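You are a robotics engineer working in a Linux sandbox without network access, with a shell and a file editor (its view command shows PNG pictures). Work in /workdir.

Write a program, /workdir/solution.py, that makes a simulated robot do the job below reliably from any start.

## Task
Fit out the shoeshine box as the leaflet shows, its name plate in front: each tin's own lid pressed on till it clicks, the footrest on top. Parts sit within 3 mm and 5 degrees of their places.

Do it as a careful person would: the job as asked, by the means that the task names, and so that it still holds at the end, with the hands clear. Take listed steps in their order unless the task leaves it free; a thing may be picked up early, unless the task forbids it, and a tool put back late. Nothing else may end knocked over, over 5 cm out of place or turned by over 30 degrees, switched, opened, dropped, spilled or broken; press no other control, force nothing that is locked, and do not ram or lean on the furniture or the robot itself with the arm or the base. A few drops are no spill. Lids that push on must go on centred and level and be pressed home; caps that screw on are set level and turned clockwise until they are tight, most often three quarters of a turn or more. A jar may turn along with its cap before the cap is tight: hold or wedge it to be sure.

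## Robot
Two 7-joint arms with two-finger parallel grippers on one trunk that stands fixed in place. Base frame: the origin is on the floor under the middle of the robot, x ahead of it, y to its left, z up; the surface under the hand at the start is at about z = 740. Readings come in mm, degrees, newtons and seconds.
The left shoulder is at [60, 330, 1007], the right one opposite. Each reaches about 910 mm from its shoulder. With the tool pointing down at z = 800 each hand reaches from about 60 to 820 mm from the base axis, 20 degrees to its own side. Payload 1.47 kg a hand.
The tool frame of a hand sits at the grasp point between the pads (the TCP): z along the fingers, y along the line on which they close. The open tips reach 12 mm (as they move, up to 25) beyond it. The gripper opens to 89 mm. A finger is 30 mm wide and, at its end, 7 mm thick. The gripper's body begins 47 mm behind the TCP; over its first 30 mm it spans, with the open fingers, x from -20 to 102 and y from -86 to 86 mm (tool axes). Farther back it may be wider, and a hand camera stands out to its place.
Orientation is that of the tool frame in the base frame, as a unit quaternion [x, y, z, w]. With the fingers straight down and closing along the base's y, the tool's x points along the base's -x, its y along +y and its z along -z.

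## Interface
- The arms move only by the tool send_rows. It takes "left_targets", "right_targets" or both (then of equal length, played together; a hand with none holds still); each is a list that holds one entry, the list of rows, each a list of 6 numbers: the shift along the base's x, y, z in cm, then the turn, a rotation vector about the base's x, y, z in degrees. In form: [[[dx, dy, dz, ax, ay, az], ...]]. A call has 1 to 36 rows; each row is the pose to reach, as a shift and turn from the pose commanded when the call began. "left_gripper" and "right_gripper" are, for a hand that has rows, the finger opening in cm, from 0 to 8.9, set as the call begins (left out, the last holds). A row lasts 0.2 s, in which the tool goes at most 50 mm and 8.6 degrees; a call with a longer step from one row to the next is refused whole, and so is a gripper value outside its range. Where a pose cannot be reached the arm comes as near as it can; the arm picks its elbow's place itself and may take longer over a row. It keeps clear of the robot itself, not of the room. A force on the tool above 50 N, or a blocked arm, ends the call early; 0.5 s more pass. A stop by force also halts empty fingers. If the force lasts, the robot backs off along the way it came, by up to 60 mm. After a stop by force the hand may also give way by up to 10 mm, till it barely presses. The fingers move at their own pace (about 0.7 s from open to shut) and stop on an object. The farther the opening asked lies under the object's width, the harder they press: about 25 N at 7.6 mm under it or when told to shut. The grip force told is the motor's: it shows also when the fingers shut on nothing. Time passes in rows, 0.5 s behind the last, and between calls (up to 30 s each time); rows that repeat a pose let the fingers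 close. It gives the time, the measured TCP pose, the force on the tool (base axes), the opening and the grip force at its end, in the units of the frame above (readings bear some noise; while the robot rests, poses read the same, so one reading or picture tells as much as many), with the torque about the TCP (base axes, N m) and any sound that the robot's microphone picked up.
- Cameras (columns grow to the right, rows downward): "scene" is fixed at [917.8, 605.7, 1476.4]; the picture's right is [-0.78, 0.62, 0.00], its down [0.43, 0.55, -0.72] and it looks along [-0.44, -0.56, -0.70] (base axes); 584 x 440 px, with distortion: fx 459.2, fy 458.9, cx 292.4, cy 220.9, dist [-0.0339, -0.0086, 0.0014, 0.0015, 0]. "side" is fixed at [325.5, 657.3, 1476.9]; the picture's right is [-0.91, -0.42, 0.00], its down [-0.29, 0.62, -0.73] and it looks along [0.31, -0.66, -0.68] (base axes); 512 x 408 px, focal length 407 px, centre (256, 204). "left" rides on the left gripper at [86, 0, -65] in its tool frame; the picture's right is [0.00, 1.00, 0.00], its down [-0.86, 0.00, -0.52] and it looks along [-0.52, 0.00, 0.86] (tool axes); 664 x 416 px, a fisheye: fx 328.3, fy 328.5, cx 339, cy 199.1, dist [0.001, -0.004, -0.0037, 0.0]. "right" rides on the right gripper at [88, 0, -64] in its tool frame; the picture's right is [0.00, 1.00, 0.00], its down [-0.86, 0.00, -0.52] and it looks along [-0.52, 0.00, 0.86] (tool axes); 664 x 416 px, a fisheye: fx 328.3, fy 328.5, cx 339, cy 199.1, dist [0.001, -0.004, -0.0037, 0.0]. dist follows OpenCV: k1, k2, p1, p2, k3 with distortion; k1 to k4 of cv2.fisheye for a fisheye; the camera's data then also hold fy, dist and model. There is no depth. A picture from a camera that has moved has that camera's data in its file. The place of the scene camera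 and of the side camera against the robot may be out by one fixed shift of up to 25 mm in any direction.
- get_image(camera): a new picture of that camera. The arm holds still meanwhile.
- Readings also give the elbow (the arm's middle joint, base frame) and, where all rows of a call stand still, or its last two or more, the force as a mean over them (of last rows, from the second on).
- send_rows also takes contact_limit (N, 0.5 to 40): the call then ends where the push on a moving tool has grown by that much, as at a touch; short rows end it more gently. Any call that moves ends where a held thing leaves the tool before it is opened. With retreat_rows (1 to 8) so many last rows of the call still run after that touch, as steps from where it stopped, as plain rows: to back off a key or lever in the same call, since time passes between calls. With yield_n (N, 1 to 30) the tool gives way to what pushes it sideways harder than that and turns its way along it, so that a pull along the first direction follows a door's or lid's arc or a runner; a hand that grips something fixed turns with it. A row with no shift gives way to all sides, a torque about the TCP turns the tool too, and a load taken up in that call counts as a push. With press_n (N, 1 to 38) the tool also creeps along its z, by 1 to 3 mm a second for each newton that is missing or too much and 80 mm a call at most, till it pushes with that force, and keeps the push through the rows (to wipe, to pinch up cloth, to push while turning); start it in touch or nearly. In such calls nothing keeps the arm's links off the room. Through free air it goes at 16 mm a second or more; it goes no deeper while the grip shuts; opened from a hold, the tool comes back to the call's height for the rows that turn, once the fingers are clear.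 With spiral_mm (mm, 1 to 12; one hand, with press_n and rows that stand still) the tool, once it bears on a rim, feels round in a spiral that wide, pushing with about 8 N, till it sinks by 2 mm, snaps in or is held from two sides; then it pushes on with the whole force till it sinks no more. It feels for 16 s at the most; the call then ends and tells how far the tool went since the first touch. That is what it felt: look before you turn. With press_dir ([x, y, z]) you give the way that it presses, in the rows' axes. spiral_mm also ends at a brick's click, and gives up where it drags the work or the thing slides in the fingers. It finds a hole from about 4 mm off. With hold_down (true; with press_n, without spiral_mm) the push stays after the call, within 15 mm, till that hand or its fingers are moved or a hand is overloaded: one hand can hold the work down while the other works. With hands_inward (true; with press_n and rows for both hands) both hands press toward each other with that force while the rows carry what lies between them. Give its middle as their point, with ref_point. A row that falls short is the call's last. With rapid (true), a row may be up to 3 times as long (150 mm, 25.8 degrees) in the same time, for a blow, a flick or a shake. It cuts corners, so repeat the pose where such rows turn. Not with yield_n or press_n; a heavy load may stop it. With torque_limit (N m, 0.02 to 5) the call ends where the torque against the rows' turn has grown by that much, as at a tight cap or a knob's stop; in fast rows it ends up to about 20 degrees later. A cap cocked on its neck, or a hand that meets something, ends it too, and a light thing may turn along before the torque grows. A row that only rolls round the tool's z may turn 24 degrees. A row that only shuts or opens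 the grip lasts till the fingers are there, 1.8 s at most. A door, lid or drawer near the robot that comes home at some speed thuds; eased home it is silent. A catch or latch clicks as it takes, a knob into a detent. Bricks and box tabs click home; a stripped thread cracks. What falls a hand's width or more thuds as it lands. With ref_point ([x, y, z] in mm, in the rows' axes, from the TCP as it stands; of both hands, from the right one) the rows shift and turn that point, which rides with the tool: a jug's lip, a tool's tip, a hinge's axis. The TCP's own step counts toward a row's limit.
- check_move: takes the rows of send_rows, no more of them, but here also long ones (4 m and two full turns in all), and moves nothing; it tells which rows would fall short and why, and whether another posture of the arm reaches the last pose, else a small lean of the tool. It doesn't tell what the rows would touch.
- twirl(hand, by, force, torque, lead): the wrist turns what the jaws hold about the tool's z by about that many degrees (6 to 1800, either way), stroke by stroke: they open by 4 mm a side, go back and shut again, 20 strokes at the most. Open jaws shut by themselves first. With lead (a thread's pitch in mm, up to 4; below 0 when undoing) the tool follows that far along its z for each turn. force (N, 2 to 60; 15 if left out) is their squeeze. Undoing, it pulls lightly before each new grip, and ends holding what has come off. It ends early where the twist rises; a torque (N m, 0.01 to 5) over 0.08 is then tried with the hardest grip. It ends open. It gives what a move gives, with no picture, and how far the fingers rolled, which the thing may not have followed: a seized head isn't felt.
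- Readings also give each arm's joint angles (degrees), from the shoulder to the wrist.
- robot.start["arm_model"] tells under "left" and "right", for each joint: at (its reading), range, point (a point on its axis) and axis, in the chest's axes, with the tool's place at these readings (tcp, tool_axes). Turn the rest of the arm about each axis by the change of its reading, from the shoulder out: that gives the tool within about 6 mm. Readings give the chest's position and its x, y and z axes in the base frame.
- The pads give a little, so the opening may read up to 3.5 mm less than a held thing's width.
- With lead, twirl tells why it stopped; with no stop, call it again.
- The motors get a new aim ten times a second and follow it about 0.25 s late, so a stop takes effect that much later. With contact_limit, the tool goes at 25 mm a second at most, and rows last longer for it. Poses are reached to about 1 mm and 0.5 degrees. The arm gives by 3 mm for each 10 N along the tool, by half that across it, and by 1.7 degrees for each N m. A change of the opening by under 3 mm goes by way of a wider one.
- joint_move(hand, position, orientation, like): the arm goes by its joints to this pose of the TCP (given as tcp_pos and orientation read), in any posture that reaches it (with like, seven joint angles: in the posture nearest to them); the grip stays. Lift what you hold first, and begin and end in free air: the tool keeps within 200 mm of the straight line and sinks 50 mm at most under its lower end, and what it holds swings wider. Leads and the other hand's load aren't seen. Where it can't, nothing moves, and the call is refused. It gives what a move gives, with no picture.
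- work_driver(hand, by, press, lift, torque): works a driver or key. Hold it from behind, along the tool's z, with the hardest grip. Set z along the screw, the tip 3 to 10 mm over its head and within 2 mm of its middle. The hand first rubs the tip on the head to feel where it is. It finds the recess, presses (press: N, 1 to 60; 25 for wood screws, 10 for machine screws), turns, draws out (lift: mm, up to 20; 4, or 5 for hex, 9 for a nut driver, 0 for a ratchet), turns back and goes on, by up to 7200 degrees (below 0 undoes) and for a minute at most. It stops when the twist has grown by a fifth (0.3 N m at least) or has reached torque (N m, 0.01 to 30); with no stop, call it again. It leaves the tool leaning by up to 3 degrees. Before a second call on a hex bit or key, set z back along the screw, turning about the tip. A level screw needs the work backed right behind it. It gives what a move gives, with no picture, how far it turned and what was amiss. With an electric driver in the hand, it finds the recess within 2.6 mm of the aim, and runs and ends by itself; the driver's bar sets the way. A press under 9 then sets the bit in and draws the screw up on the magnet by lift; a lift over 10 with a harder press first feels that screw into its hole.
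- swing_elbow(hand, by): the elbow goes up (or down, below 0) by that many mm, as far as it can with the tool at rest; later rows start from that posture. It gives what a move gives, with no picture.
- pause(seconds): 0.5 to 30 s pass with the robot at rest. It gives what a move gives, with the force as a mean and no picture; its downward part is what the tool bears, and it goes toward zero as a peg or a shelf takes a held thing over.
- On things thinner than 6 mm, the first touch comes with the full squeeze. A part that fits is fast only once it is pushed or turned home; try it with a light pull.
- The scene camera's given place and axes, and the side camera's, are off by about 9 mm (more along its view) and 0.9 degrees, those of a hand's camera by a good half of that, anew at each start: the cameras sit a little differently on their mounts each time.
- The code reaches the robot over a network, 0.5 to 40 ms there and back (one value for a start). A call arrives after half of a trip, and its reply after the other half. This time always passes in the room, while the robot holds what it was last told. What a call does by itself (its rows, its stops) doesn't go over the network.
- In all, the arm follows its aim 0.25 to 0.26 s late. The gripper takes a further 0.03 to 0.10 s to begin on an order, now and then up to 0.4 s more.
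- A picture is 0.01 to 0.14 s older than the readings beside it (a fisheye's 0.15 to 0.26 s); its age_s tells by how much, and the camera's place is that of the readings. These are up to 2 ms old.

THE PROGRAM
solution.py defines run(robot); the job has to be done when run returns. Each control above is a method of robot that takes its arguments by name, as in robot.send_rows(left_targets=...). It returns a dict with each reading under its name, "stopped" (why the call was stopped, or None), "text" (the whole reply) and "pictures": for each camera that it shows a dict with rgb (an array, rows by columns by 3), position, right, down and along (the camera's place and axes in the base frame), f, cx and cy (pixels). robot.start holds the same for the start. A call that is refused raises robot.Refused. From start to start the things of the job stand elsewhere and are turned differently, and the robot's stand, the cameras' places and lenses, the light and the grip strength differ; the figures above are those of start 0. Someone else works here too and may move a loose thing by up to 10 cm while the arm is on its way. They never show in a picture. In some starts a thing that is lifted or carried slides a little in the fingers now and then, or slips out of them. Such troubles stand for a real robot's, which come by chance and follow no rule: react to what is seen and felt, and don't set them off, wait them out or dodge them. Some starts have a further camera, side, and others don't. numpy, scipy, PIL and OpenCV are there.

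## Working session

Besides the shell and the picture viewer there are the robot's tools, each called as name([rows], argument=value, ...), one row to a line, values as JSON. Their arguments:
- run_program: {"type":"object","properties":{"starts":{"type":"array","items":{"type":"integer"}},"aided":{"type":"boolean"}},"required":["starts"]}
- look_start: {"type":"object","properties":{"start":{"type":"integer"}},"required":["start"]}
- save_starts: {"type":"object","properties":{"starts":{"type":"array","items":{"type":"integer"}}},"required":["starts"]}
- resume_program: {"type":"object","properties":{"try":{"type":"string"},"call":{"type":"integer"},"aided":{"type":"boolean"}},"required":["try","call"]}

Start 0 reads:
clock: 0.0
left_tcp_pos: [448.9, 112.5, 1044.0]
left_orientation: [0.0, 1.0, 0.0, 0.0]
left_ft_force: [0.1, 0.4, 0.2]
left_moment: [-0.01, 0.01, 0.01]
left_gripper_width: 88.9
left_grip_force: 0.0
left_joint angles: [27.3, -6.5, 1.9, 111.4, 0.2, 75.1, -150.9]
left_elbow: [76.1, 321.4, 1302.3]
right_tcp_pos: [439.9, -290.9, 1028.9]
right_orientation: [0.0, 1.0, 0.0, 0.0]
right_ft_force: [0.2, 0.4, 0.0]
right_moment: [0.06, -0.01, 0.01]
right_gripper_width: 88.9
right_grip_force: 0.0
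right_joint angles: [65.6, -30.9, -48.2, 124.6, -23.0, 78.1, -153.2]
right_elbow: [45.8, -452.2, 1274.6]
chest position: [-0.1, -0.1, 1006.9]
chest axes: [[1.0, 0.0004, 0.0], [-0.0004, 1.0, 0.0], [0.0, 0.0, 1.0]]
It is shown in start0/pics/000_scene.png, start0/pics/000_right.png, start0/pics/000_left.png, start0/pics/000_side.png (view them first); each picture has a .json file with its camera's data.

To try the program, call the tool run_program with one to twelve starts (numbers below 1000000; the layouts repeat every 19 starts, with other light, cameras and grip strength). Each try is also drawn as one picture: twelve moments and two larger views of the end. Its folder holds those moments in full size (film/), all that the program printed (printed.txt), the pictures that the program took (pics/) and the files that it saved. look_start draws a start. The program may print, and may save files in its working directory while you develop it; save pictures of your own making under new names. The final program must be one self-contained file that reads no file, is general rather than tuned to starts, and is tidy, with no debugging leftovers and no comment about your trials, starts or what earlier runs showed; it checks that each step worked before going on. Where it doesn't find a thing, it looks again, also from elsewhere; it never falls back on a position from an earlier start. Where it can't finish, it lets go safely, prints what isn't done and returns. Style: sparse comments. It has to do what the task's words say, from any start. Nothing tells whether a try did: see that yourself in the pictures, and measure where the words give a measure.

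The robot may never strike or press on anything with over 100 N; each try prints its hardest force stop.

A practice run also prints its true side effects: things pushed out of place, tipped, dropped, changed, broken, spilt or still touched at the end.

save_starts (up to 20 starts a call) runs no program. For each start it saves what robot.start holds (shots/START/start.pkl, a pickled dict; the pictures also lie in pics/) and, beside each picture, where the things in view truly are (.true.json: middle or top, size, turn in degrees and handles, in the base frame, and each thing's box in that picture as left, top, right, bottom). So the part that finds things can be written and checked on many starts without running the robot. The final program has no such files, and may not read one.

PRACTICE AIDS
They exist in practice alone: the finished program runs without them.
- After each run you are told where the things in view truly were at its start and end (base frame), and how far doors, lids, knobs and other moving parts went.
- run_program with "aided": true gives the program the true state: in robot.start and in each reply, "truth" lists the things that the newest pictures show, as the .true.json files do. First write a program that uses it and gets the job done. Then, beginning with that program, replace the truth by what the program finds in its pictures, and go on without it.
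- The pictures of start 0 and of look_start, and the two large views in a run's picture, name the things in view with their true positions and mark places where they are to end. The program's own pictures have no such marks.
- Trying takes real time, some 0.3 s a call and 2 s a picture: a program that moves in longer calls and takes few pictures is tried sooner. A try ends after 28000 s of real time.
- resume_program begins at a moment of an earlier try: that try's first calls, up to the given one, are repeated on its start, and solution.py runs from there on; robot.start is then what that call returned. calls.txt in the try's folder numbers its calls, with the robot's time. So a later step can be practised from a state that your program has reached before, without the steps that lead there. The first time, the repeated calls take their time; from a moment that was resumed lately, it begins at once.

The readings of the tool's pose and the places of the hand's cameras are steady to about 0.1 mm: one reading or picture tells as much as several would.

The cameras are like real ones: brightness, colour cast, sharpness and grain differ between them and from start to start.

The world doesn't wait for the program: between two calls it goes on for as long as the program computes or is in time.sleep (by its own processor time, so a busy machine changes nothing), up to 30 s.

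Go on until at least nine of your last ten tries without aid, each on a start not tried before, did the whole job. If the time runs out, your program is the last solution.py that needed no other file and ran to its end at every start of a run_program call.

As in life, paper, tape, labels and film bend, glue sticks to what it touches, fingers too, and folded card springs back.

```bash
cd /workdir; ls -laR . | head -50; for f in start0/pics/*.json; do echo $f; cat $f; echo; done; nproc; free -g; python3 -c "import cv2, scipy, numpy; print(cv2.__version__, scipy.__version__, numpy.__version__)"; pip list 2>/dev/null
```

```text
.:
total 16
drwxr-xr-x  4 agent agent 4096 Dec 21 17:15 .
drwxr-xr-x 22 root  root  4096 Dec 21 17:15 ..
drwxr-xr-x  2 agent agent 4096 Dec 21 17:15 pics
drwxr-xr-x  3 agent agent 4096 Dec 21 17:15 start0

./pics:
total 8
drwxr-xr-x 2 agent agent 4096 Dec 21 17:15 .
drwxr-xr-x 4 agent agent 4096 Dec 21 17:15 ..

./start0:
total 12
drwxr-xr-x 3 agent agent 4096 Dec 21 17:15 .
drwxr-xr-x 4 agent agent 4096 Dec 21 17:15 ..
drwxr-xr-x 2 agent agent 4096 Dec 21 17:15 pics

./start0/pics:
total 1420
drwxr-xr-x 2 agent agent   4096 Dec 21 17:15 .
drwxr-xr-x 3 agent agent   4096 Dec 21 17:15 ..
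-rw-r--r-- 1 agent agent    265 Jan  1  1970 000_left.json
-rw-r--r-- 1 agent agent 354043 Jan  1  1970 000_left.png
-rw-r--r-- 1 agent agent    266 Jan  1  1970 000_right.json
-rw-r--r-- 1 agent agent 359651 Jan  1  1970 000_right.png
-rw-r--r-- 1 agent agent    275 Jan  1  1970 000_scene.json
-rw-r--r-- 1 agent agent 389828 Jan  1  1970 000_scene.png
-rw-r--r-- 1 agent agent    196 Jan  1  1970 000_side.json
-rw-r--r-- 1 agent agent 318514 Jan  1  1970 000_side.png
start0/pics/000_left.json
{"position": [362.8, 112.9, 1109.4], "right": [-0.0018, 1.0, 0.0003], "down": [0.8562, 0.0013, 0.5165], "along": [0.5165, 0.0012, -0.8562], "f": 328.3, "cx": 339.0, "cy": 199.1, "fy": 328.5, "dist": [0.001, -0.004, -0.0037, 0.0], "model": "fisheye", "age_s": 0.189}
start0/pics/000_right.json
{"position": [351.5, -291.0, 1091.7], "right": [-0.0019, 1.0, 0.0005], "down": [0.8563, 0.0015, 0.5165], "along": [0.5165, 0.0014, -0.8563], "f": 328.3, "cx": 339.0, "cy": 199.1, "fy": 328.5, "dist": [0.001, -0.004, -0.0037, 0.0], "model": "fisheye", "age_s": 0.175}
start0/pics/000_scene.json
{"position": [917.8, 605.7, 1476.4], "right": [-0.7844, 0.6202, 0.0], "down": [0.4332, 0.5479, -0.7157], "along": [-0.4439, -0.5614, -0.6984], "f": 459.2, "cx": 292.4, "cy": 220.9, "fy": 458.9, "dist": [-0.0339, -0.0086, 0.0014, 0.0015, 0], "model": "radial", "age_s": 0.106}
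start0/pics/000_side.json
{"position": [325.5, 657.3, 1476.9], "right": [-0.9058, -0.4238, 0.0], "down": [-0.2899, 0.6197, -0.7293], "along": [0.309, -0.6606, -0.6842], "f": 407.1, "cx": 256.0, "cy": 204.0, "age_s": 0.139}
2
               total        used        free      shared  buff/cache   available
Mem:               3           0           3           0           0           3
Swap:              0           0           0
4.12.0 1.16.1 2.3.5
```

View /workdir/start0/pics/000_scene.png

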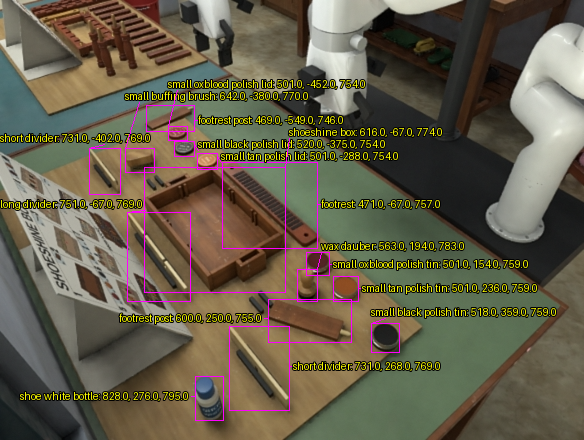

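View /workdir/start0/pics/000_right.png

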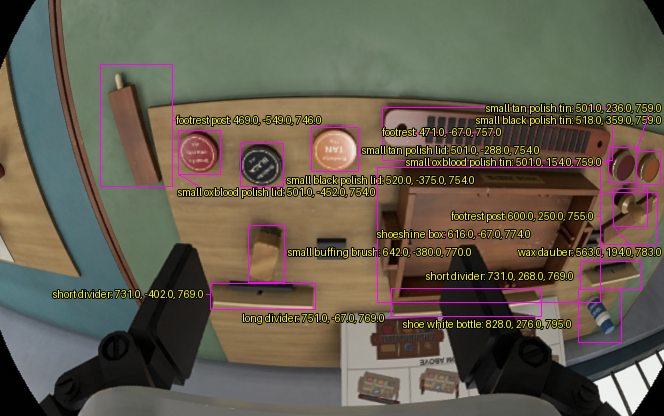

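View /workdir/start0/pics/000_left.png

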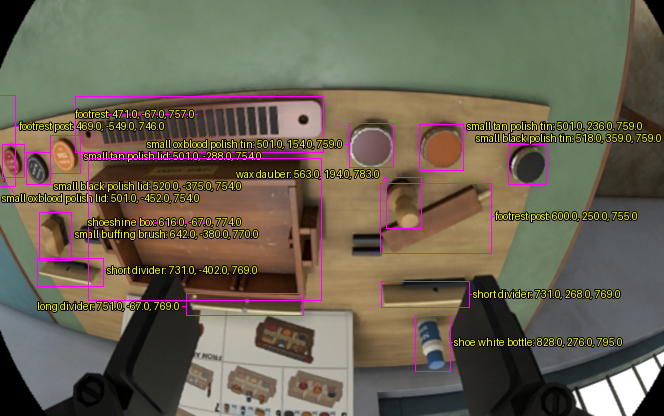

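View /workdir/start0/pics/000_side.png

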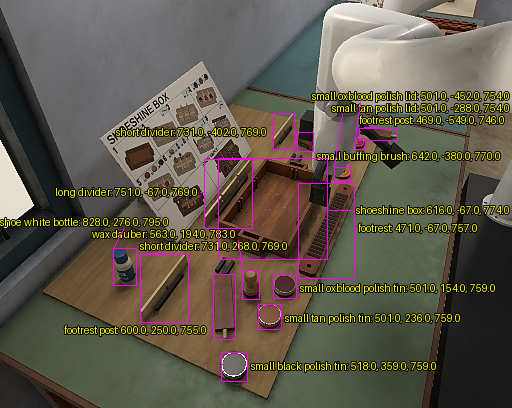

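save_starts(starts=[0,1,2,3,4,5,6,7,8,9,10,11,12,13,14,15,16,17,18])

```text
shots/0: start.pkl, pics/000_scene.true.json, pics/000_right.true.json, pics/000_left.true.json, pics/000_side.true.json
shots/1: start.pkl, pics/000_scene.true.json, pics/000_right.true.json, pics/000_left.true.json, pics/000_side.true.json
shots/2: start.pkl, pics/000_scene.true.json, pics/000_right.true.json, pics/000_left.true.json, pics/000_side.true.json
shots/3: start.pkl, pics/000_scene.true.json, pics/000_right.true.json, pics/000_left.true.json, pics/000_side.true.json
shots/4: start.pkl, pics/000_scene.true.json, pics/000_right.true.json, pics/000_left.true.json, pics/000_side.true.json
shots/5: start.pkl, pics/000_scene.true.json, pics/000_right.true.json, pics/000_left.true.json, pics/000_side.true.json
shots/6: start.pkl, pics/000_scene.true.json, pics/000_right.true.json, pics/000_left.true.json, pics/000_side.true.json
shots/7: start.pkl, pics/000_scene.true.json, pics/000_right.true.json, pics/000_left.true.json, pics/000_side.true.json
shots/8: start.pkl, pics/000_scene.true.json, pics/000_right.true.json, pics/000_left.true.json, pics/000_side.true.json
shots/9: start.pkl, pics/000_scene.true.json, pics/000_right.true.json, pics/000_left.true.json, pics/000_side.true.json
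shots/10: start.pkl, pics/000_scene.true.json, pics/000_right.true.json, pics/000_left.true.json, pics/000_side.true.json
shots/11: start.pkl, pics/000_scene.true.json, pics/000_right.true.json, pics/000_left.true.json, pics/000_side.true.json
shots/12: start.pkl, pics/000_scene.true.json, pics/000_right.true.json, pics/000_left.true.json, pics/000_side.true.json
shots/13: start.pkl, pics/000_scene.true.json, pics/000_right.true.json, pics/000_left.true.json, pics/000_side.true.json
shots/14: start.pkl, pics/000_scene.true.json, pics/000_right.true.json, pics/000_left.true.json, pics/000_side.true.json
shots/15: start.pkl, pics/000_scene.true.json, pics/000_right.true.json, pics/000_left.true.json, pics/000_side.true.json
shots/16: start.pkl, pics/000_scene.true.json, pics/000_right.true.json, pics/000_left.true.json, pics/000_side.true.json
shots/17: start.pkl, pics/000_scene.true.json, pics/000_right.true.json, pics/000_left.true.json, pics/000_side.true.json
shots/18: start.pkl, pics/000_scene.true.json, pics/000_right.true.json, pics/000_left.true.json, pics/000_side.true.json
```

```bash
cd /workdir; ls -R shots/0; cat shots/0/pics/000_scene.true.json; python3 -c "
import pickle
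s=pickle.load(open('shots/0/start.pkl','rb'))
for k,v in s.items():
    if k=='pictures':
        for c,p in v.items(): print(c,{a:(b if a!='rgb' else b.shape) for a,b in p.items()})
    else: print(k,repr(v))
"
```

```text
shots/0:
pics
start.pkl

shots/0/pics:
000_left.json
000_left.png
000_left.true.json
000_right.json
000_right.png
000_right.true.json
000_scene.json
000_scene.png
000_scene.true.json
000_side.json
000_side.png
000_side.true.json
{"time_s": 0.0, "things": [{"name": "long divider", "centre": [751.0, -67.0, 769.0], "size": [263.0, 6.0, 40.0], "yaw": -90.0, "tilt": 0, "foot_top_z": [749.0, 789.0], "box": [127, 212, 190, 301]}, {"name": "short divider", "centre": [731.0, 268.0, 769.0], "size": [165.0, 6.0, 40.0], "yaw": -90.0, "tilt": 0, "foot_top_z": [749.0, 789.0], "box": [229, 326, 289, 410]}, {"name": "footrest post", "centre": [600.0, 250.0, 755.0], "size": [40.0, 12.0, 154.0], "yaw": -149.0, "tilt": 90, "foot_top_z": [749.0, 761.0], "box": [268, 299, 351, 342]}, {"name": "short divider", "centre": [731.0, -402.0, 769.0], "size": [165.0, 6.0, 40.0], "yaw": -90.0, "tilt": 0, "foot_top_z": [749.0, 789.0], "box": [89, 148, 120, 194]}, {"name": "footrest post", "centre": [469.0, -549.0, 746.0], "size": [40.0, 12.0, 154.0], "yaw": -85.0, "tilt": 90, "foot_top_z": [740.0, 752.0], "box": [146, 105, 194, 131]}, {"name": "footrest", "centre": [471.0, -67.0, 757.0], "size": [334.0, 42.0, 16.0], "yaw": -90.0, "tilt": 0, "foot_top_z": [749.0, 765.0], "box": [222, 162, 317, 248]}, {"name": "small black polish tin", "centre": [518.0, 359.0, 759.0], "size": [48.0, 48.0, 20.0], "yaw": 172.0, "tilt": 0, "foot_top_z": [749.0, 769.0], "box": [371, 323, 399, 352]}, {"name": "small tan polish tin", "centre": [501.0, 236.0, 759.0], "size": [48.0, 48.0, 20.0], "yaw": -90.0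, "tilt": 0, "foot_top_z": [749.0, 769.0], "box": [333, 276, 358, 301]}, {"name": "small oxblood polish tin", "centre": [501.0, 154.0, 759.0], "size": [48.0, 48.0, 20.0], "yaw": -90.0, "tilt": 0, "foot_top_z": [749.0, 769.0], "box": [306, 252, 329, 275]}, {"name": "wax dauber", "centre": [563.0, 194.0, 783.0], "size": [36.0, 36.0, 69.0], "yaw": -38.0, "tilt": 0, "foot_top_z": [749.0, 818.0], "box": [297, 269, 317, 301]}, {"name": "shoe white bottle", "centre": [828.0, 276.0, 795.0], "size": [34.0, 34.0, 92.0], "yaw": 84.0, "tilt": 0, "foot_top_z": [749.0, 841.0], "box": [195, 376, 223, 420]}, {"name": "small buffing brush", "centre": [642.0, -380.0, 770.0], "size": [66.0, 34.0, 42.0], "yaw": -17.0, "tilt": 0, "foot_top_z": [749.0, 791.0], "box": [125, 148, 154, 172]}, {"name": "small black polish lid", "centre": [520.0, -375.0, 754.0], "size": [52.0, 51.0, 10.0], "yaw": -50.0, "tilt": 0, "foot_top_z": [749.0, 759.0], "box": [174, 141, 194, 156]}, {"name": "small tan polish lid", "centre": [501.0, -288.0, 754.0], "size": [52.0, 51.0, 10.0], "yaw": -90.0, "tilt": 0, "foot_top_z": [749.0, 759.0], "box": [197, 153, 217, 169]}, {"name": "small oxblood polish lid", "centre": [501.0, -452.0, 754.0], "size": [52.0, 51.0, 10.0], "yaw": -90.0, "tilt": 0, "foot_top_z": [749.0, 759.0], "box": [168, 126, 187, 140]}, {"name": "shoeshine box", "centre": [616.0, -67.0, 774.0], "size": [322.0, 184.0, 50.0], "yaw": -90.0, "tilt": 0, "foot_top_z": [749.0, 799.0], "box": [144, 167, 285, 292]}]}stopped None
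text 'clock: 0.0\nleft_tcp_pos: [448.9, 112.5, 1044.0]\nleft_orientation: [0.0, 1.0, 0.0, 0.0]\nleft_ft_force: [0.1, 0.4, 0.2]\nleft_moment: [-0.01, 0.01, 0.01]\nleft_gripper_width: 88.9\nleft_grip_force: 0.0\nleft_joint angles: [27.3, -6.5, 1.9, 111.4, 0.2, 75.1, -150.9]\nleft_elbow: [76.1, 321.4, 1302.3]\nright_tcp_pos: [439.9, -290.9, 1028.9]\nright_orientation: [0.0, 1.0, 0.0, 0.0]\nright_ft_force: [0.2, 0.4, 0.0]\nright_moment: [0.06, -0.01, 0.01]\nright_gripper_width: 88.9\nright_grip_force: 0.0\nright_joint angles: [65.6, -30.9, -48.2, 124.6, -23.0, 78.1, -153.2]\nright_elbow: [45.8, -452.2, 1274.6]\nchest position: [-0.1, -0.1, 1006.9]\nchest axes: [[1.0, 0.0004, 0.0], [-0.0004, 1.0, 0.0], [0.0, 0.0, 1.0]]'
clock 0.0
left_tcp_pos [448.9, 112.5, 1044.0]
left_orientation [0.0, 1.0, 0.0, 0.0]
left_ft_force [0.1, 0.4, 0.2]
left_moment [-0.01, 0.01, 0.01]
left_gripper_width 88.9
left_grip_force 0.0
left_joint angles [27.3, -6.5, 1.9, 111.4, 0.2, 75.1, -150.9]
left_elbow [76.1, 321.4, 1302.3]
right_tcp_pos [439.9, -290.9, 1028.9]
right_orientation [0.0, 1.0, 0.0, 0.0]
right_ft_force [0.2, 0.4, 0.0]
right_moment [0.06, -0.01, 0.01]
right_gripper_width 88.9
right_grip_force 0.0
right_joint angles [65.6, -30.9, -48.2, 124.6, -23.0, 78.1, -153.2]
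right_elbow [45.8, -452.2, 1274.6]
chest position [-0.1, -0.1, 1006.9]
chest axes [[1.0, 0.0004, 0.0], [-0.0004, 1.0, 0.0], [0.0, 0.0, 1.0]]
scene {'position': array([ 917.8,  605.7, 1476.4]), 'right': array([-0.7844,  0.6202,  0.    ]), 'down': array([ 0.4332,  0.5479, -0.7157]), 'along': array([-0.4439, -0.5614, -0.6984]), 'f': 459.2, 'cx': 292.4, 'cy': 220.9, 'fy': 458.9, 'dist': array([-0.0339, -0.0086,  0.0014,  0.0015,  0.    ]), 'model': 'radial', 'age_s': 0.106, 'rgb': (440, 584, 3)}
right {'position': array([ 351.5, -291. , 1091.7]), 'right': array([-1.9e-03,  1.0e+00,  5.0e-04]), 'down': array([0.8563, 0.0015, 0.5165]), 'along': array([ 0.5165,  0.0014, -0.8563]), 'f': 328.3, 'cx': 339.0, 'cy': 199.1, 'fy': 328.5, 'dist': array([ 0.001 , -0.004 , -0.0037,  0.    ]), 'model': 'fisheye', 'age_s': 0.175, 'rgb': (416, 664, 3)}
left {'position': array([ 362.8,  112.9, 1109.4]), 'right': array([-1.8e-03,  1.0e+00,  3.0e-04]), 'down': array([0.8562, 0.0013, 0.5165]), 'along': array([ 0.5165,  0.0012, -0.8562]), 'f': 328.3, 'cx': 339.0, 'cy': 199.1, 'fy': 328.5, 'dist': array([ 0.001 , -0.004 , -0.0037,  0.    ]), 'model': 'fisheye', 'age_s': 0.189, 'rgb': (416, 664, 3)}
side {'position': array([ 325.5,  657.3, 1476.9]), 'right': array([-0.9058, -0.4238,  0.    ]), 'down': array([-0.2899,  0.6197, -0.7293]), 'along': array([ 0.309 , -0.6606, -0.6842]), 'f': 407.1, 'cx': 256.0, 'cy': 204.0, 'age_s': 0.139, 'rgb': (408, 512, 3)}
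arm_model {'left': {'at': [27.27, -6.54, 1.85, 111.44, 0.21, 75.09, -150.92], 'range': [[-175.0, 175.0], [-116.0, 118.0], [-175.0, 175.0], [-3.0, 181.0], [-175.0, 175.0], [-95.0, 178.0], [-175.0, 175.0]], 'point': [[60.0, 330.0, 0.0], [60.0, 330.0, 0.0], [30.3, 345.3, 291.1], [75.9, 319.9, 297.1], [382.5, 149.2, 283.8], [382.5, 149.2, 283.8], [448.9, 112.3, 186.8]], 'axis': [[0.0, 0.0, -1.0], [0.4582, 0.8888, 0.0], [0.1012, -0.0522, -0.9935], [0.4865, 0.8737, 0.0037], [-0.8447, 0.4693, 0.2573], [0.4857, 0.8741, 0.0001], [0.0, 0.0, 1.0]], 'slides': [False, False, False, False, False, False, False], 'tcp': [449.0, 112.3, 37.0], 'tool_axes': [[-1.0, -0.0004, 0.0], [-0.0004, 1.0, 0.0], [0.0, 0.0, -1.0]]}, 'right': {'at': [65.65, -30.9, -48.23, 124.62, -23.04, 78.11, -153.22], 'range': [[-175.0, 175.0], [-116.0, 118.0], [-175.0, 175.0], [-3.0, 181.0], [-175.0, 175.0], [-95.0, 178.0], [-175.0, 175.0]], 'point': [[60.0, -330.0, 0.0], [60.0, -330.0, 0.0], [-2.0, -467.1, 251.4], [46.0, -455.9, 269.4], [371.9, -325.2, 268.6], [371.9, -325.2, 268.6], [439.8, -290.9, 171.6]], 'axis': [[0.0, 0.0, 1.0], [-0.911, 0.4123, 0.0], [-0.2117, -0.4678, 0.8581], [-0.343, 0.8577, 0.383], [0.8734, 0.4412, -0.206], [-0.4509, 0.8926, 0.0], [0.0, 0.0, -1.0]], 'slides': [False, False, False, False, False, False, False], 'tcp': [439.8, -290.9, 21.8], 'tool_axes': [[-1.0, -0.0003, 0.0], [-0.0004, 1.0, 0.0], [0.0, 0.0, -1.0]]}}
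```

```bash
cd /workdir; cat > tools_truth.py <<'E'
import json,glob,pickle
def truth(s):
    d={}
    out=[]
    for f in sorted(glob.glob(f'shots/{s}/pics/*.true.json')):
        for t in json.load(open(f))['things']:
            k=(t['name'],tuple(t['centre']))
            if k not in d: d[k]=t; out.append(t)
    return out
if __name__=='__main__':
    for s in range(19):
        st=pickle.load(open(f'shots/{s}/start.pkl','rb'))
        print('==',s,st['left_tcp_pos'],st['right_tcp_pos'],st['left_orientation'],st['chest position'])
        for t in sorted(truth(s),key=lambda t:t['name']):
            print('  %-28s'%t['name'],[int(x) for x in t['centre']],[int(x) for x in t['size']],int(t['yaw']),t['tilt'],t['foot_top_z'], {k:v for k,v in t.items() if k not in('name','centre','size','yaw','tilt','foot_top_z','box')} or '')
E
python3 tools_truth.py | head -140
```

```text
== 0 [448.9, 112.5, 1044.0] [439.9, -290.9, 1028.9] [0.0, 1.0, 0.0, 0.0] [-0.1, -0.1, 1006.9]
  footrest                     [471, -67, 757] [334, 42, 16] -90 0 [749.0, 765.0] 
  footrest post                [600, 250, 755] [40, 12, 154] -149 90 [749.0, 761.0] 
  footrest post                [469, -549, 746] [40, 12, 154] -85 90 [740.0, 752.0] 
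  long divider                 [751, -67, 769] [263, 6, 40] -90 0 [749.0, 789.0] 
  shoe white bottle            [828, 276, 795] [34, 34, 92] 84 0 [749.0, 841.0] 
  shoeshine box                [616, -67, 774] [322, 184, 50] -90 0 [749.0, 799.0] 
  short divider                [731, 268, 769] [165, 6, 40] -90 0 [749.0, 789.0] 
  short divider                [731, -402, 769] [165, 6, 40] -90 0 [749.0, 789.0] 
  small black polish lid       [520, -375, 754] [52, 51, 10] -50 0 [749.0, 759.0] 
  small black polish tin       [518, 359, 759] [48, 48, 20] 172 0 [749.0, 769.0] 
  small buffing brush          [642, -380, 770] [66, 34, 42] -17 0 [749.0, 791.0] 
  small oxblood polish lid     [501, -452, 754] [52, 51, 10] -90 0 [749.0, 759.0] 
  small oxblood polish tin     [501, 154, 759] [48, 48, 20] -90 0 [749.0, 769.0] 
  small tan polish lid         [501, -288, 754] [52, 51, 10] -90 0 [749.0, 759.0] 
  small tan polish tin         [501, 236, 759] [48, 48, 20] -90 0 [749.0, 769.0] 
  wax dauber                   [563, 194, 783] [36, 36, 69] -38 0 [749.0, 818.0] 
== 1 [388.2, 51.8, 1099.9] [437.3, -319.8, 1028.5] [0.0, 1.0, -0.001, 0.001] [-0.1, 0.1, 1006.9]
  footrest                     [471, -167, 757] [334, 42, 16] -90 0 [749.0, 765.0] 
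  footrest post                [674, 159, 755] [40, 12, 154] 170 90 [749.0, 761.0] 
  footrest post                [679, -341, 793] [40, 12, 154] 0 70 [760.0, 825.0] 
  long divider                 [751, -167, 769] [263, 6, 40] -90 0 [749.0, 789.0] 
  shoe white bottle            [306, -33, 786] [34, 34, 92] 143 0 [740.0, 832.0] 
  shoeshine box                [616, -167, 774] [322, 184, 50] -90 0 [749.0, 799.0] 
  short divider                [731, 168, 769] [165, 6, 40] -90 0 [749.0, 789.0] 
  short divider                [731, -502, 769] [165, 6, 40] -90 0 [749.0, 789.0] 
  small black polish lid       [501, -470, 754] [52, 51, 10] -90 0 [749.0, 759.0] 
  small black polish tin       [501, 218, 759] [48, 48, 20] -90 0 [749.0, 769.0] 
  small buffing brush          [673, -521, 770] [66, 34, 42] 78 0 [749.0, 791.0] 
  small oxblood polish lid     [501, -552, 754] [52, 51, 10] -90 0 [749.0, 759.0] 
  small oxblood polish tin     [501, 54, 759] [48, 48, 20] -90 0 [749.0, 769.0] 
  small tan polish lid         [501, -388, 754] [52, 51, 10] -90 0 [749.0, 759.0] 
  small tan polish tin         [501, 136, 759] [48, 48, 20] -90 0 [749.0, 769.0] 
  wax dauber                   [616, 368, 757] [36, 36, 69] -1 97 [732.0, 781.0] 
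== 2 [451.7, 100.5, 1016.6] [449.2, -361.3, 1075.0] [0.0, 1.0, 0.0, 0.0] [-0.1, 0.1, 1007.1]
  footrest                     [471, -167, 757] [334, 42, 16] -90 0 [749.0, 765.0] 
  footrest post                [366, -114, 746] [40, 12, 154] -171 90 [740.0, 752.0] 
  footrest post                [563, -367, 755] [40, 12, 154] -142 90 [749.0, 761.0] 
  long divider                 [751, -167, 769] [263, 6, 40] -90 0 [749.0, 789.0] 
  shoe white bottle            [491, 321, 786] [34, 34, 92] 59 0 [740.0, 832.0] 
  shoeshine box                [616, -167, 774] [322, 184, 50] -90 0 [749.0, 799.0] 
  short divider                [731, 168, 769] [165, 6, 40] -90 0 [749.0, 789.0] 
  short divider                [731, -502, 769] [165, 6, 40] -90 0 [749.0, 789.0] 
  small black polish lid       [501, -470, 754] [52, 51, 10] -90 0 [749.0, 759.0] 
  small black polish tin       [507, 204, 759] [48, 48, 20] -91 0 [749.0, 769.0] 
  small buffing brush          [561, -480, 770] [66, 34, 42] 91 0 [749.0, 791.0] 
  small oxblood polish lid     [509, -633, 751] [52, 51, 10] 151 13 [738.0, 764.0] 
  small oxblood polish tin     [483, 51, 759] [48, 48, 20] 10 0 [749.0, 769.0] 
  small tan polish lid         [501, -388, 754] [52, 51, 10] -90 0 [749.0, 759.0] 
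  small tan polish tin         [501, 136, 759] [48, 48, 20] -90 0 [749.0, 769.0] 
  wax dauber                   [585, 99, 783] [36, 36, 69] 169 0 [749.0, 818.0] 
== 3 [364.1, 144.2, 1104.5] [350.5, -174.7, 1102.7] [0.0, 1.0, 0.0, 0.0] [-0.1, 0.0, 1006.9]
  footrest                     [471, -67, 757] [334, 42, 16] -90 0 [749.0, 765.0] 
  footrest post                [415, 216, 752] [40, 12, 154] 157 87 [740.0, 764.0] 
  footrest post                [385, -372, 751] [40, 12, 154] 71 86 [740.0, 763.0] 
  long divider                 [751, -67, 769] [263, 6, 40] -90 0 [749.0, 789.0] 
  shoe white bottle            [285, 185, 786] [34, 34, 92] -98 0 [740.0, 832.0] 
  shoeshine box                [616, -67, 774] [322, 184, 50] -90 0 [749.0, 799.0] 
  short divider                [731, 268, 769] [165, 6, 40] -90 0 [749.0, 789.0] 
  short divider                [731, -402, 769] [165, 6, 40] -90 0 [749.0, 789.0] 
  small black polish lid       [501, -370, 754] [52, 51, 10] -90 0 [749.0, 759.0] 
  small black polish tin       [503, 367, 759] [48, 48, 20] -152 0 [749.0, 769.0] 
  small buffing brush          [644, -439, 770] [66, 34, 42] 158 0 [749.0, 791.0] 
  small oxblood polish lid     [501, -452, 754] [52, 51, 10] -90 0 [749.0, 759.0] 
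  small oxblood polish tin     [501, 154, 759] [48, 48, 20] -90 0 [749.0, 769.0] 
  small tan polish lid         [501, -288, 754] [52, 51, 10] -90 0 [749.0, 759.0] 
  small tan polish tin         [490, 244, 759] [48, 48, 20] -30 0 [749.0, 769.0] 
  wax dauber                   [778, 259, 783] [36, 36, 69] 64 0 [749.0, 818.0] 
== 4 [439.9, 143.8, 1004.4] [418.0, -198.8, 1016.0] [0.0, 1.0, 0.0, 0.0] [-0.1, -0.1, 1007.1]
  footrest                     [471, -67, 757] [334, 42, 16] -90 0 [749.0, 765.0] 
  footrest post                [310, 179, 746] [40, 12, 154] -24 90 [740.0, 752.0] 
  footrest post                [401, -391, 751] [40, 12, 154] -126 94 [739.0, 764.0] 
  long divider                 [751, -67, 769] [263, 6, 40] -90 0 [749.0, 789.0] 
  shoe white bottle            [838, 172, 795] [34, 34, 92] 89 0 [749.0, 841.0] 
  shoeshine box                [616, -67, 774] [322, 184, 50] -90 0 [749.0, 799.0] 
  short divider                [731, 268, 769] [165, 6, 40] -90 0 [749.0, 789.0] 
  short divider                [731, -402, 769] [165, 6, 40] -90 0 [749.0, 789.0] 
  small black polish lid       [489, -389, 754] [52, 51, 10] 162 0 [749.0, 759.0] 
  small black polish tin       [501, 318, 759] [48, 48, 20] -90 0 [749.0, 769.0] 
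  small buffing brush          [645, -412, 770] [66, 34, 42] 83 0 [749.0, 791.0] 
  small oxblood polish lid     [501, -488, 754] [52, 51, 10] 52 0 [749.0, 759.0] 
  small oxblood polish tin     [501, 154, 759] [48, 48, 20] -90 0 [749.0, 769.0] 
  small tan polish lid         [501, -288, 754] [52, 51, 10] -90 0 [749.0, 759.0] 
  small tan polish tin         [501, 236, 759] [48, 48, 20] -90 0 [749.0, 769.0] 
  wax dauber                   [669, 345, 783] [36, 36, 69] 133 0 [749.0, 818.0] 
== 5 [428.7, 174.8, 1032.4] [549.4, -264.8, 1002.7] [0.0, 1.0, 0.0, 0.0] [-0.1, 0.1, 1007.2]
  footrest                     [471, -17, 757] [334, 42, 16] -90 0 [749.0, 765.0] 
  footrest post                [487, 427, 755] [40, 12, 154] 135 90 [749.0, 761.0] 
  footrest post                [689, -239, 755] [40, 12, 154] 171 90 [749.0, 761.0] 
  long divider                 [751, -17, 769] [263, 6, 40] -90 0 [749.0, 789.0] 
  shoe white bottle            [588, 346, 795] [34, 34, 92] -4 0 [749.0, 841.0] 
  shoeshine box                [616, -17, 774] [322, 184, 50] -90 0 [749.0, 799.0] 
  short divider                [731, 318, 769] [165, 6, 40] -90 0 [749.0, 789.0] 
  short divider                [731, -352, 769] [165, 6, 40] -90 0 [749.0, 789.0] 
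  small black polish lid       [501, -320, 754] [52, 51, 10] -90 0 [749.0, 759.0] 
  small black polish tin       [501, 368, 759] [48, 48, 20] -90 0 [749.0, 769.0] 
  small buffing brush          [598, -303, 770] [66, 34, 42] 10 0 [749.0, 791.0] 
  small oxblood polish lid     [494, -438, 754] [52, 51, 10] -15 0 [749.0, 759.0] 
  small oxblood polish tin     [501, 204, 759] [48, 48, 20] -90 0 [749.0, 769.0] 
  small tan polish lid         [501, -238, 754] [52, 51, 10] -90 0 [749.0, 759.0] 
  small tan polish tin         [485, 293, 759] [48, 48, 20] 66 0 [749.0, 769.0] 
  wax dauber                   [668, 314, 783] [36, 36, 69] 81 0 [749.0, 818.0] 
== 6 [382.9, 82.5, 1059.3] [413.1, -208.5, 1083.1] [0.0, 1.0, 0.0, 0.0] [0.1, -0.1, 1007.0]
  footrest                     [471, -67, 757] [334, 42, 16] -90 0 [749.0, 765.0] 
  footrest post                [444, 393, 754] [40, 12, 154] 23 85 [740.0, 768.0] 
  footrest post                [646, -503, 755] [40, 12, 154] 10 90 [749.0, 761.0] 
  long divider                 [751, -67, 769] [263, 6, 40] -90 0 [749.0, 789.0] 
  shoe white bottle            [597, 451, 757] [34, 34, 92] -178 90 [733.0, 781.0] 
  shoeshine box                [616, -67, 774] [322, 184, 50] -90 0 [749.0, 799.0] 
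  short divider                [731, 268, 769] [165, 6, 40] -90 0 [749.0, 789.0] 
  short divider                [731, -402, 769] [165, 6, 40] -90 0 [749.0, 789.0] 
  small black polish lid       [501, -370, 754] [52, 51, 10] -90 0 [749.0, 759.0] 
  small black polish tin       [501, 318, 759] [48, 48, 20] -90 0 [749.0, 769.0] 
  small buffing brush          [476, -547, 766] [66, 34, 42] -64 9 [739.0, 792.0] 
  small oxblood polish lid     [501, -452, 754] [52, 51, 10] -90 0 [749.0, 759.0] 
  small oxblood polish tin     [501, 154, 759] [48, 48, 20] -90 0 [749.0, 769.0] 
  small tan polish lid         [501, -288, 754] [52, 51, 10] -90 0 [749.0, 759.0] 
  small tan polish tin         [501, 236, 759] [48, 48, 20] -90 0 [749.0, 769.0] 
  wax dauber                   [693, 146, 783] [36, 36, 69] -169 0 [749.0, 818.0] 
== 7 [427.1, 178.5, 1020.5] [400.2, -232.6, 1089.8] [0.0, 1.0, 0.0, 0.0] [0.2, -0.0, 1007.1]
  footrest                     [471, -67, 757] [334, 42, 16] -90 0 [749.0, 765.0] 
  footrest post                [418, 150, 753] [40, 12, 154] 55 86 [740.0, 766.0] 
  footrest post                [425, -319, 752] [40, 12, 154] -159 93 [739.0, 766.0] 
  long divider                 [751, -67, 769] [263, 6, 40] -90 0 [749.0, 789.0] 
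  shoe white bottle            [310, 305, 786] [34, 34, 92] -40 0 [740.0, 832.0] 
  shoeshine box                [616, -67, 774] [322, 184, 50] -90 0 [749.0, 799.0] 
  short divider                [731, 268, 769] [165, 6, 40] -90 0 [749.0, 789.0] 
  short divider                [731, -402, 769] [165, 6, 40] -90 0 [749.0, 789.0] 
  small black polish lid       [501, -370, 754] [52, 51, 10] -90 0 [749.0, 759.0] 
  small black polish tin       [507, 357, 759] [48, 48, 20] -18 0 [749.0, 769.0] 
  small buffing brush          [340, -77, 761] [66, 34, 42] 159 0 [740.0, 782.0] 
  small oxblood polish lid     [501, -452, 754] [52, 51, 10] -90 0 [749.0, 759.0] 
  small oxblood polish tin     [517, 167, 759] [48, 48, 20] 116 0 [749.0, 769.0] 
  small tan polish lid         [501, -288, 754] [52, 51, 10] -90 0 [749.0, 759.0] 
  small tan polish tin         [501, 236, 759] [48, 48, 20] -90 0 [749.0, 769.0] 
  wax dauber                   [812, 259, 783] [36, 36, 69] 72 0 [749.0, 818.0] 
== 8 [353.6, 168.2, 1092.7] [438.9, -146.3, 1026.5] [0.0, 1.0, 0.0, 0.0] [-0.0, -0.0, 1006.9]
  footrest                     [521, -17, 757] [334, 42, 16] -90 0 [749.0, 765.0] 
  footrest post                [437, 257, 751] [40, 12, 154] 70 86 [740.0, 763.0] 
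  footrest post                [662, -222, 826] [40, 12, 154] 80 0 [749.0, 903.0] Traceback (most recent call last):
  File "/workdir/tools_truth.py", line 15, in <module>
    print('  %-28s'%t['name'],[int(x) for x in t['centre']],[int(x) for x in t['size']],int(t['yaw']),t['tilt'],t['foot_top_z'], {k:v for k,v in t.items() if k not in('name','centre','size','yaw','tilt','foot_top_z','box')} or '')
    ~~~~~^^^^^^^^^^^^^^^^^^^^^^^^^^^^^^^^^^^^^^^^^^^^^^^^^^^^^^^^^^^^^^^^^^^^^^^^^^^^^^^^^^^^^^^^^^^^^^^^^^^^^^^^^^^^^^^^^^^^^^^^^^^^^^^^^^^^^^^^^^^^^^^^^^^^^^^^^^^^^^^^^^^^^^^^^^^^^^^^^^^^^^^^^^^^^^^^^^^^^^^^^^^^^^^^^^^^^^^^^^^^^
BrokenPipeError: [Errno 32] Broken pipe
```

```bash
cd /workdir; mkdir -p v; python3 -c "
from PIL import Image
for k,ss in enumerate([range(0,6),range(6,12),range(12,19)]):
    W=Image.new('RGB',(584*3,440*((len(ss)+2)//3)))
    for i,s in enumerate(ss):
        W.paste(Image.open(f'shots/{s}/pics/000_scene.png'),(584*(i%3),440*(i//3)))
    W.save(f'v/scenes{k}.png')
"
```

```text
(no output)
```

View /workdir/v/scenes0.png

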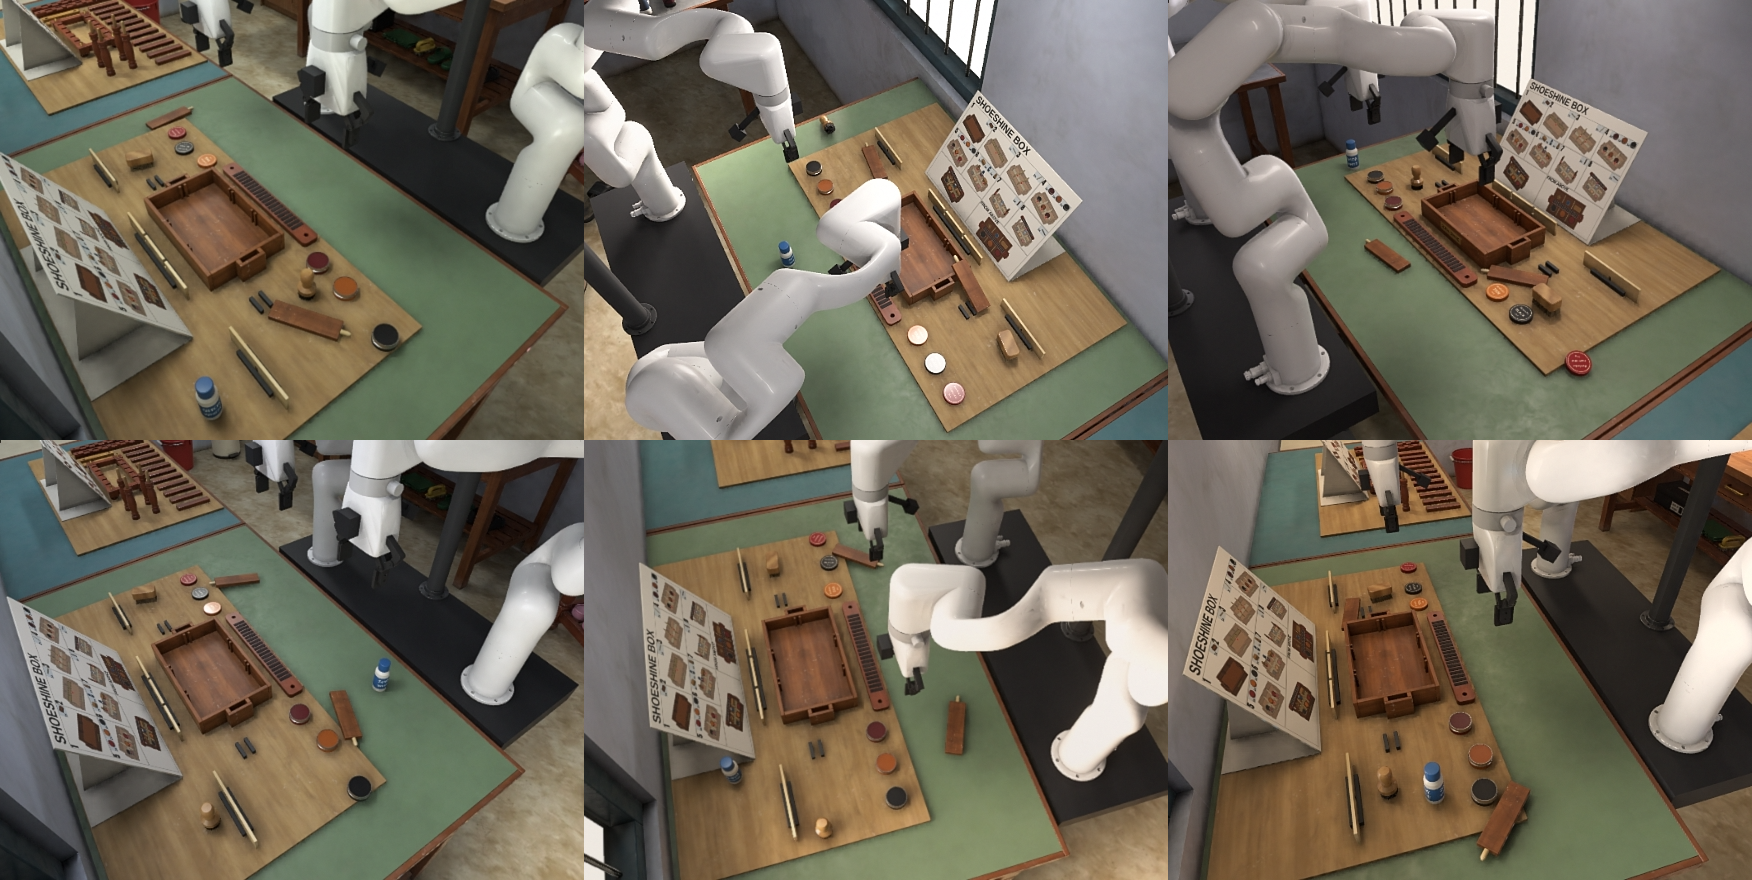

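```bash
cd /workdir; python3 - <<'E'
from tools_truth import *
import collections
rows=collections.defaultdict(list)
for s in range(19):
    T=truth(s)
    b=[t for t in T if t['name']=='shoeshine box'][0]
    print(s,'box',b['centre'],b['yaw'],b['size'],len(T), 'side' in pickle.load(open(f'shots/{s}/start.pkl','rb'))['pictures'])
    for t in T:
        if t is b: continue
        rows[t['name']].append('%d:(%d,%d,%d|y%d t%d)'%(s,t['centre'][0]-b['centre'][0],t['centre'][1]-b['centre'][1],t['centre'][2],t['yaw'],t['tilt']))
for k,v in rows.items(): print(k,' '.join(v)); print()
E
```

```text
0 box [616.0, -67.0, 774.0] -90.0 [322.0, 184.0, 50.0] 16 True
1 box [616.0, -167.0, 774.0] -90.0 [322.0, 184.0, 50.0] 16 True
2 box [616.0, -167.0, 774.0] -90.0 [322.0, 184.0, 50.0] 16 True
3 box [616.0, -67.0, 774.0] -90.0 [322.0, 184.0, 50.0] 16 True
4 box [616.0, -67.0, 774.0] -90.0 [322.0, 184.0, 50.0] 16 True
5 box [616.0, -17.0, 774.0] -90.0 [322.0, 184.0, 50.0] 16 True
6 box [616.0, -67.0, 774.0] -90.0 [322.0, 184.0, 50.0] 16 True
7 box [616.0, -67.0, 774.0] -90.0 [322.0, 184.0, 50.0] 16 True
8 box [666.0, -17.0, 774.0] -90.0 [322.0, 184.0, 50.0] 16 True
9 box [666.0, 33.0, 774.0] -90.0 [322.0, 184.0, 50.0] 16 True
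10 box [616.0, -17.0, 774.0] -90.0 [322.0, 184.0, 50.0] 16 TrueTraceback (most recent call last):
  File "<stdin>", line 6, in <module>
IndexError: list index out of range
```

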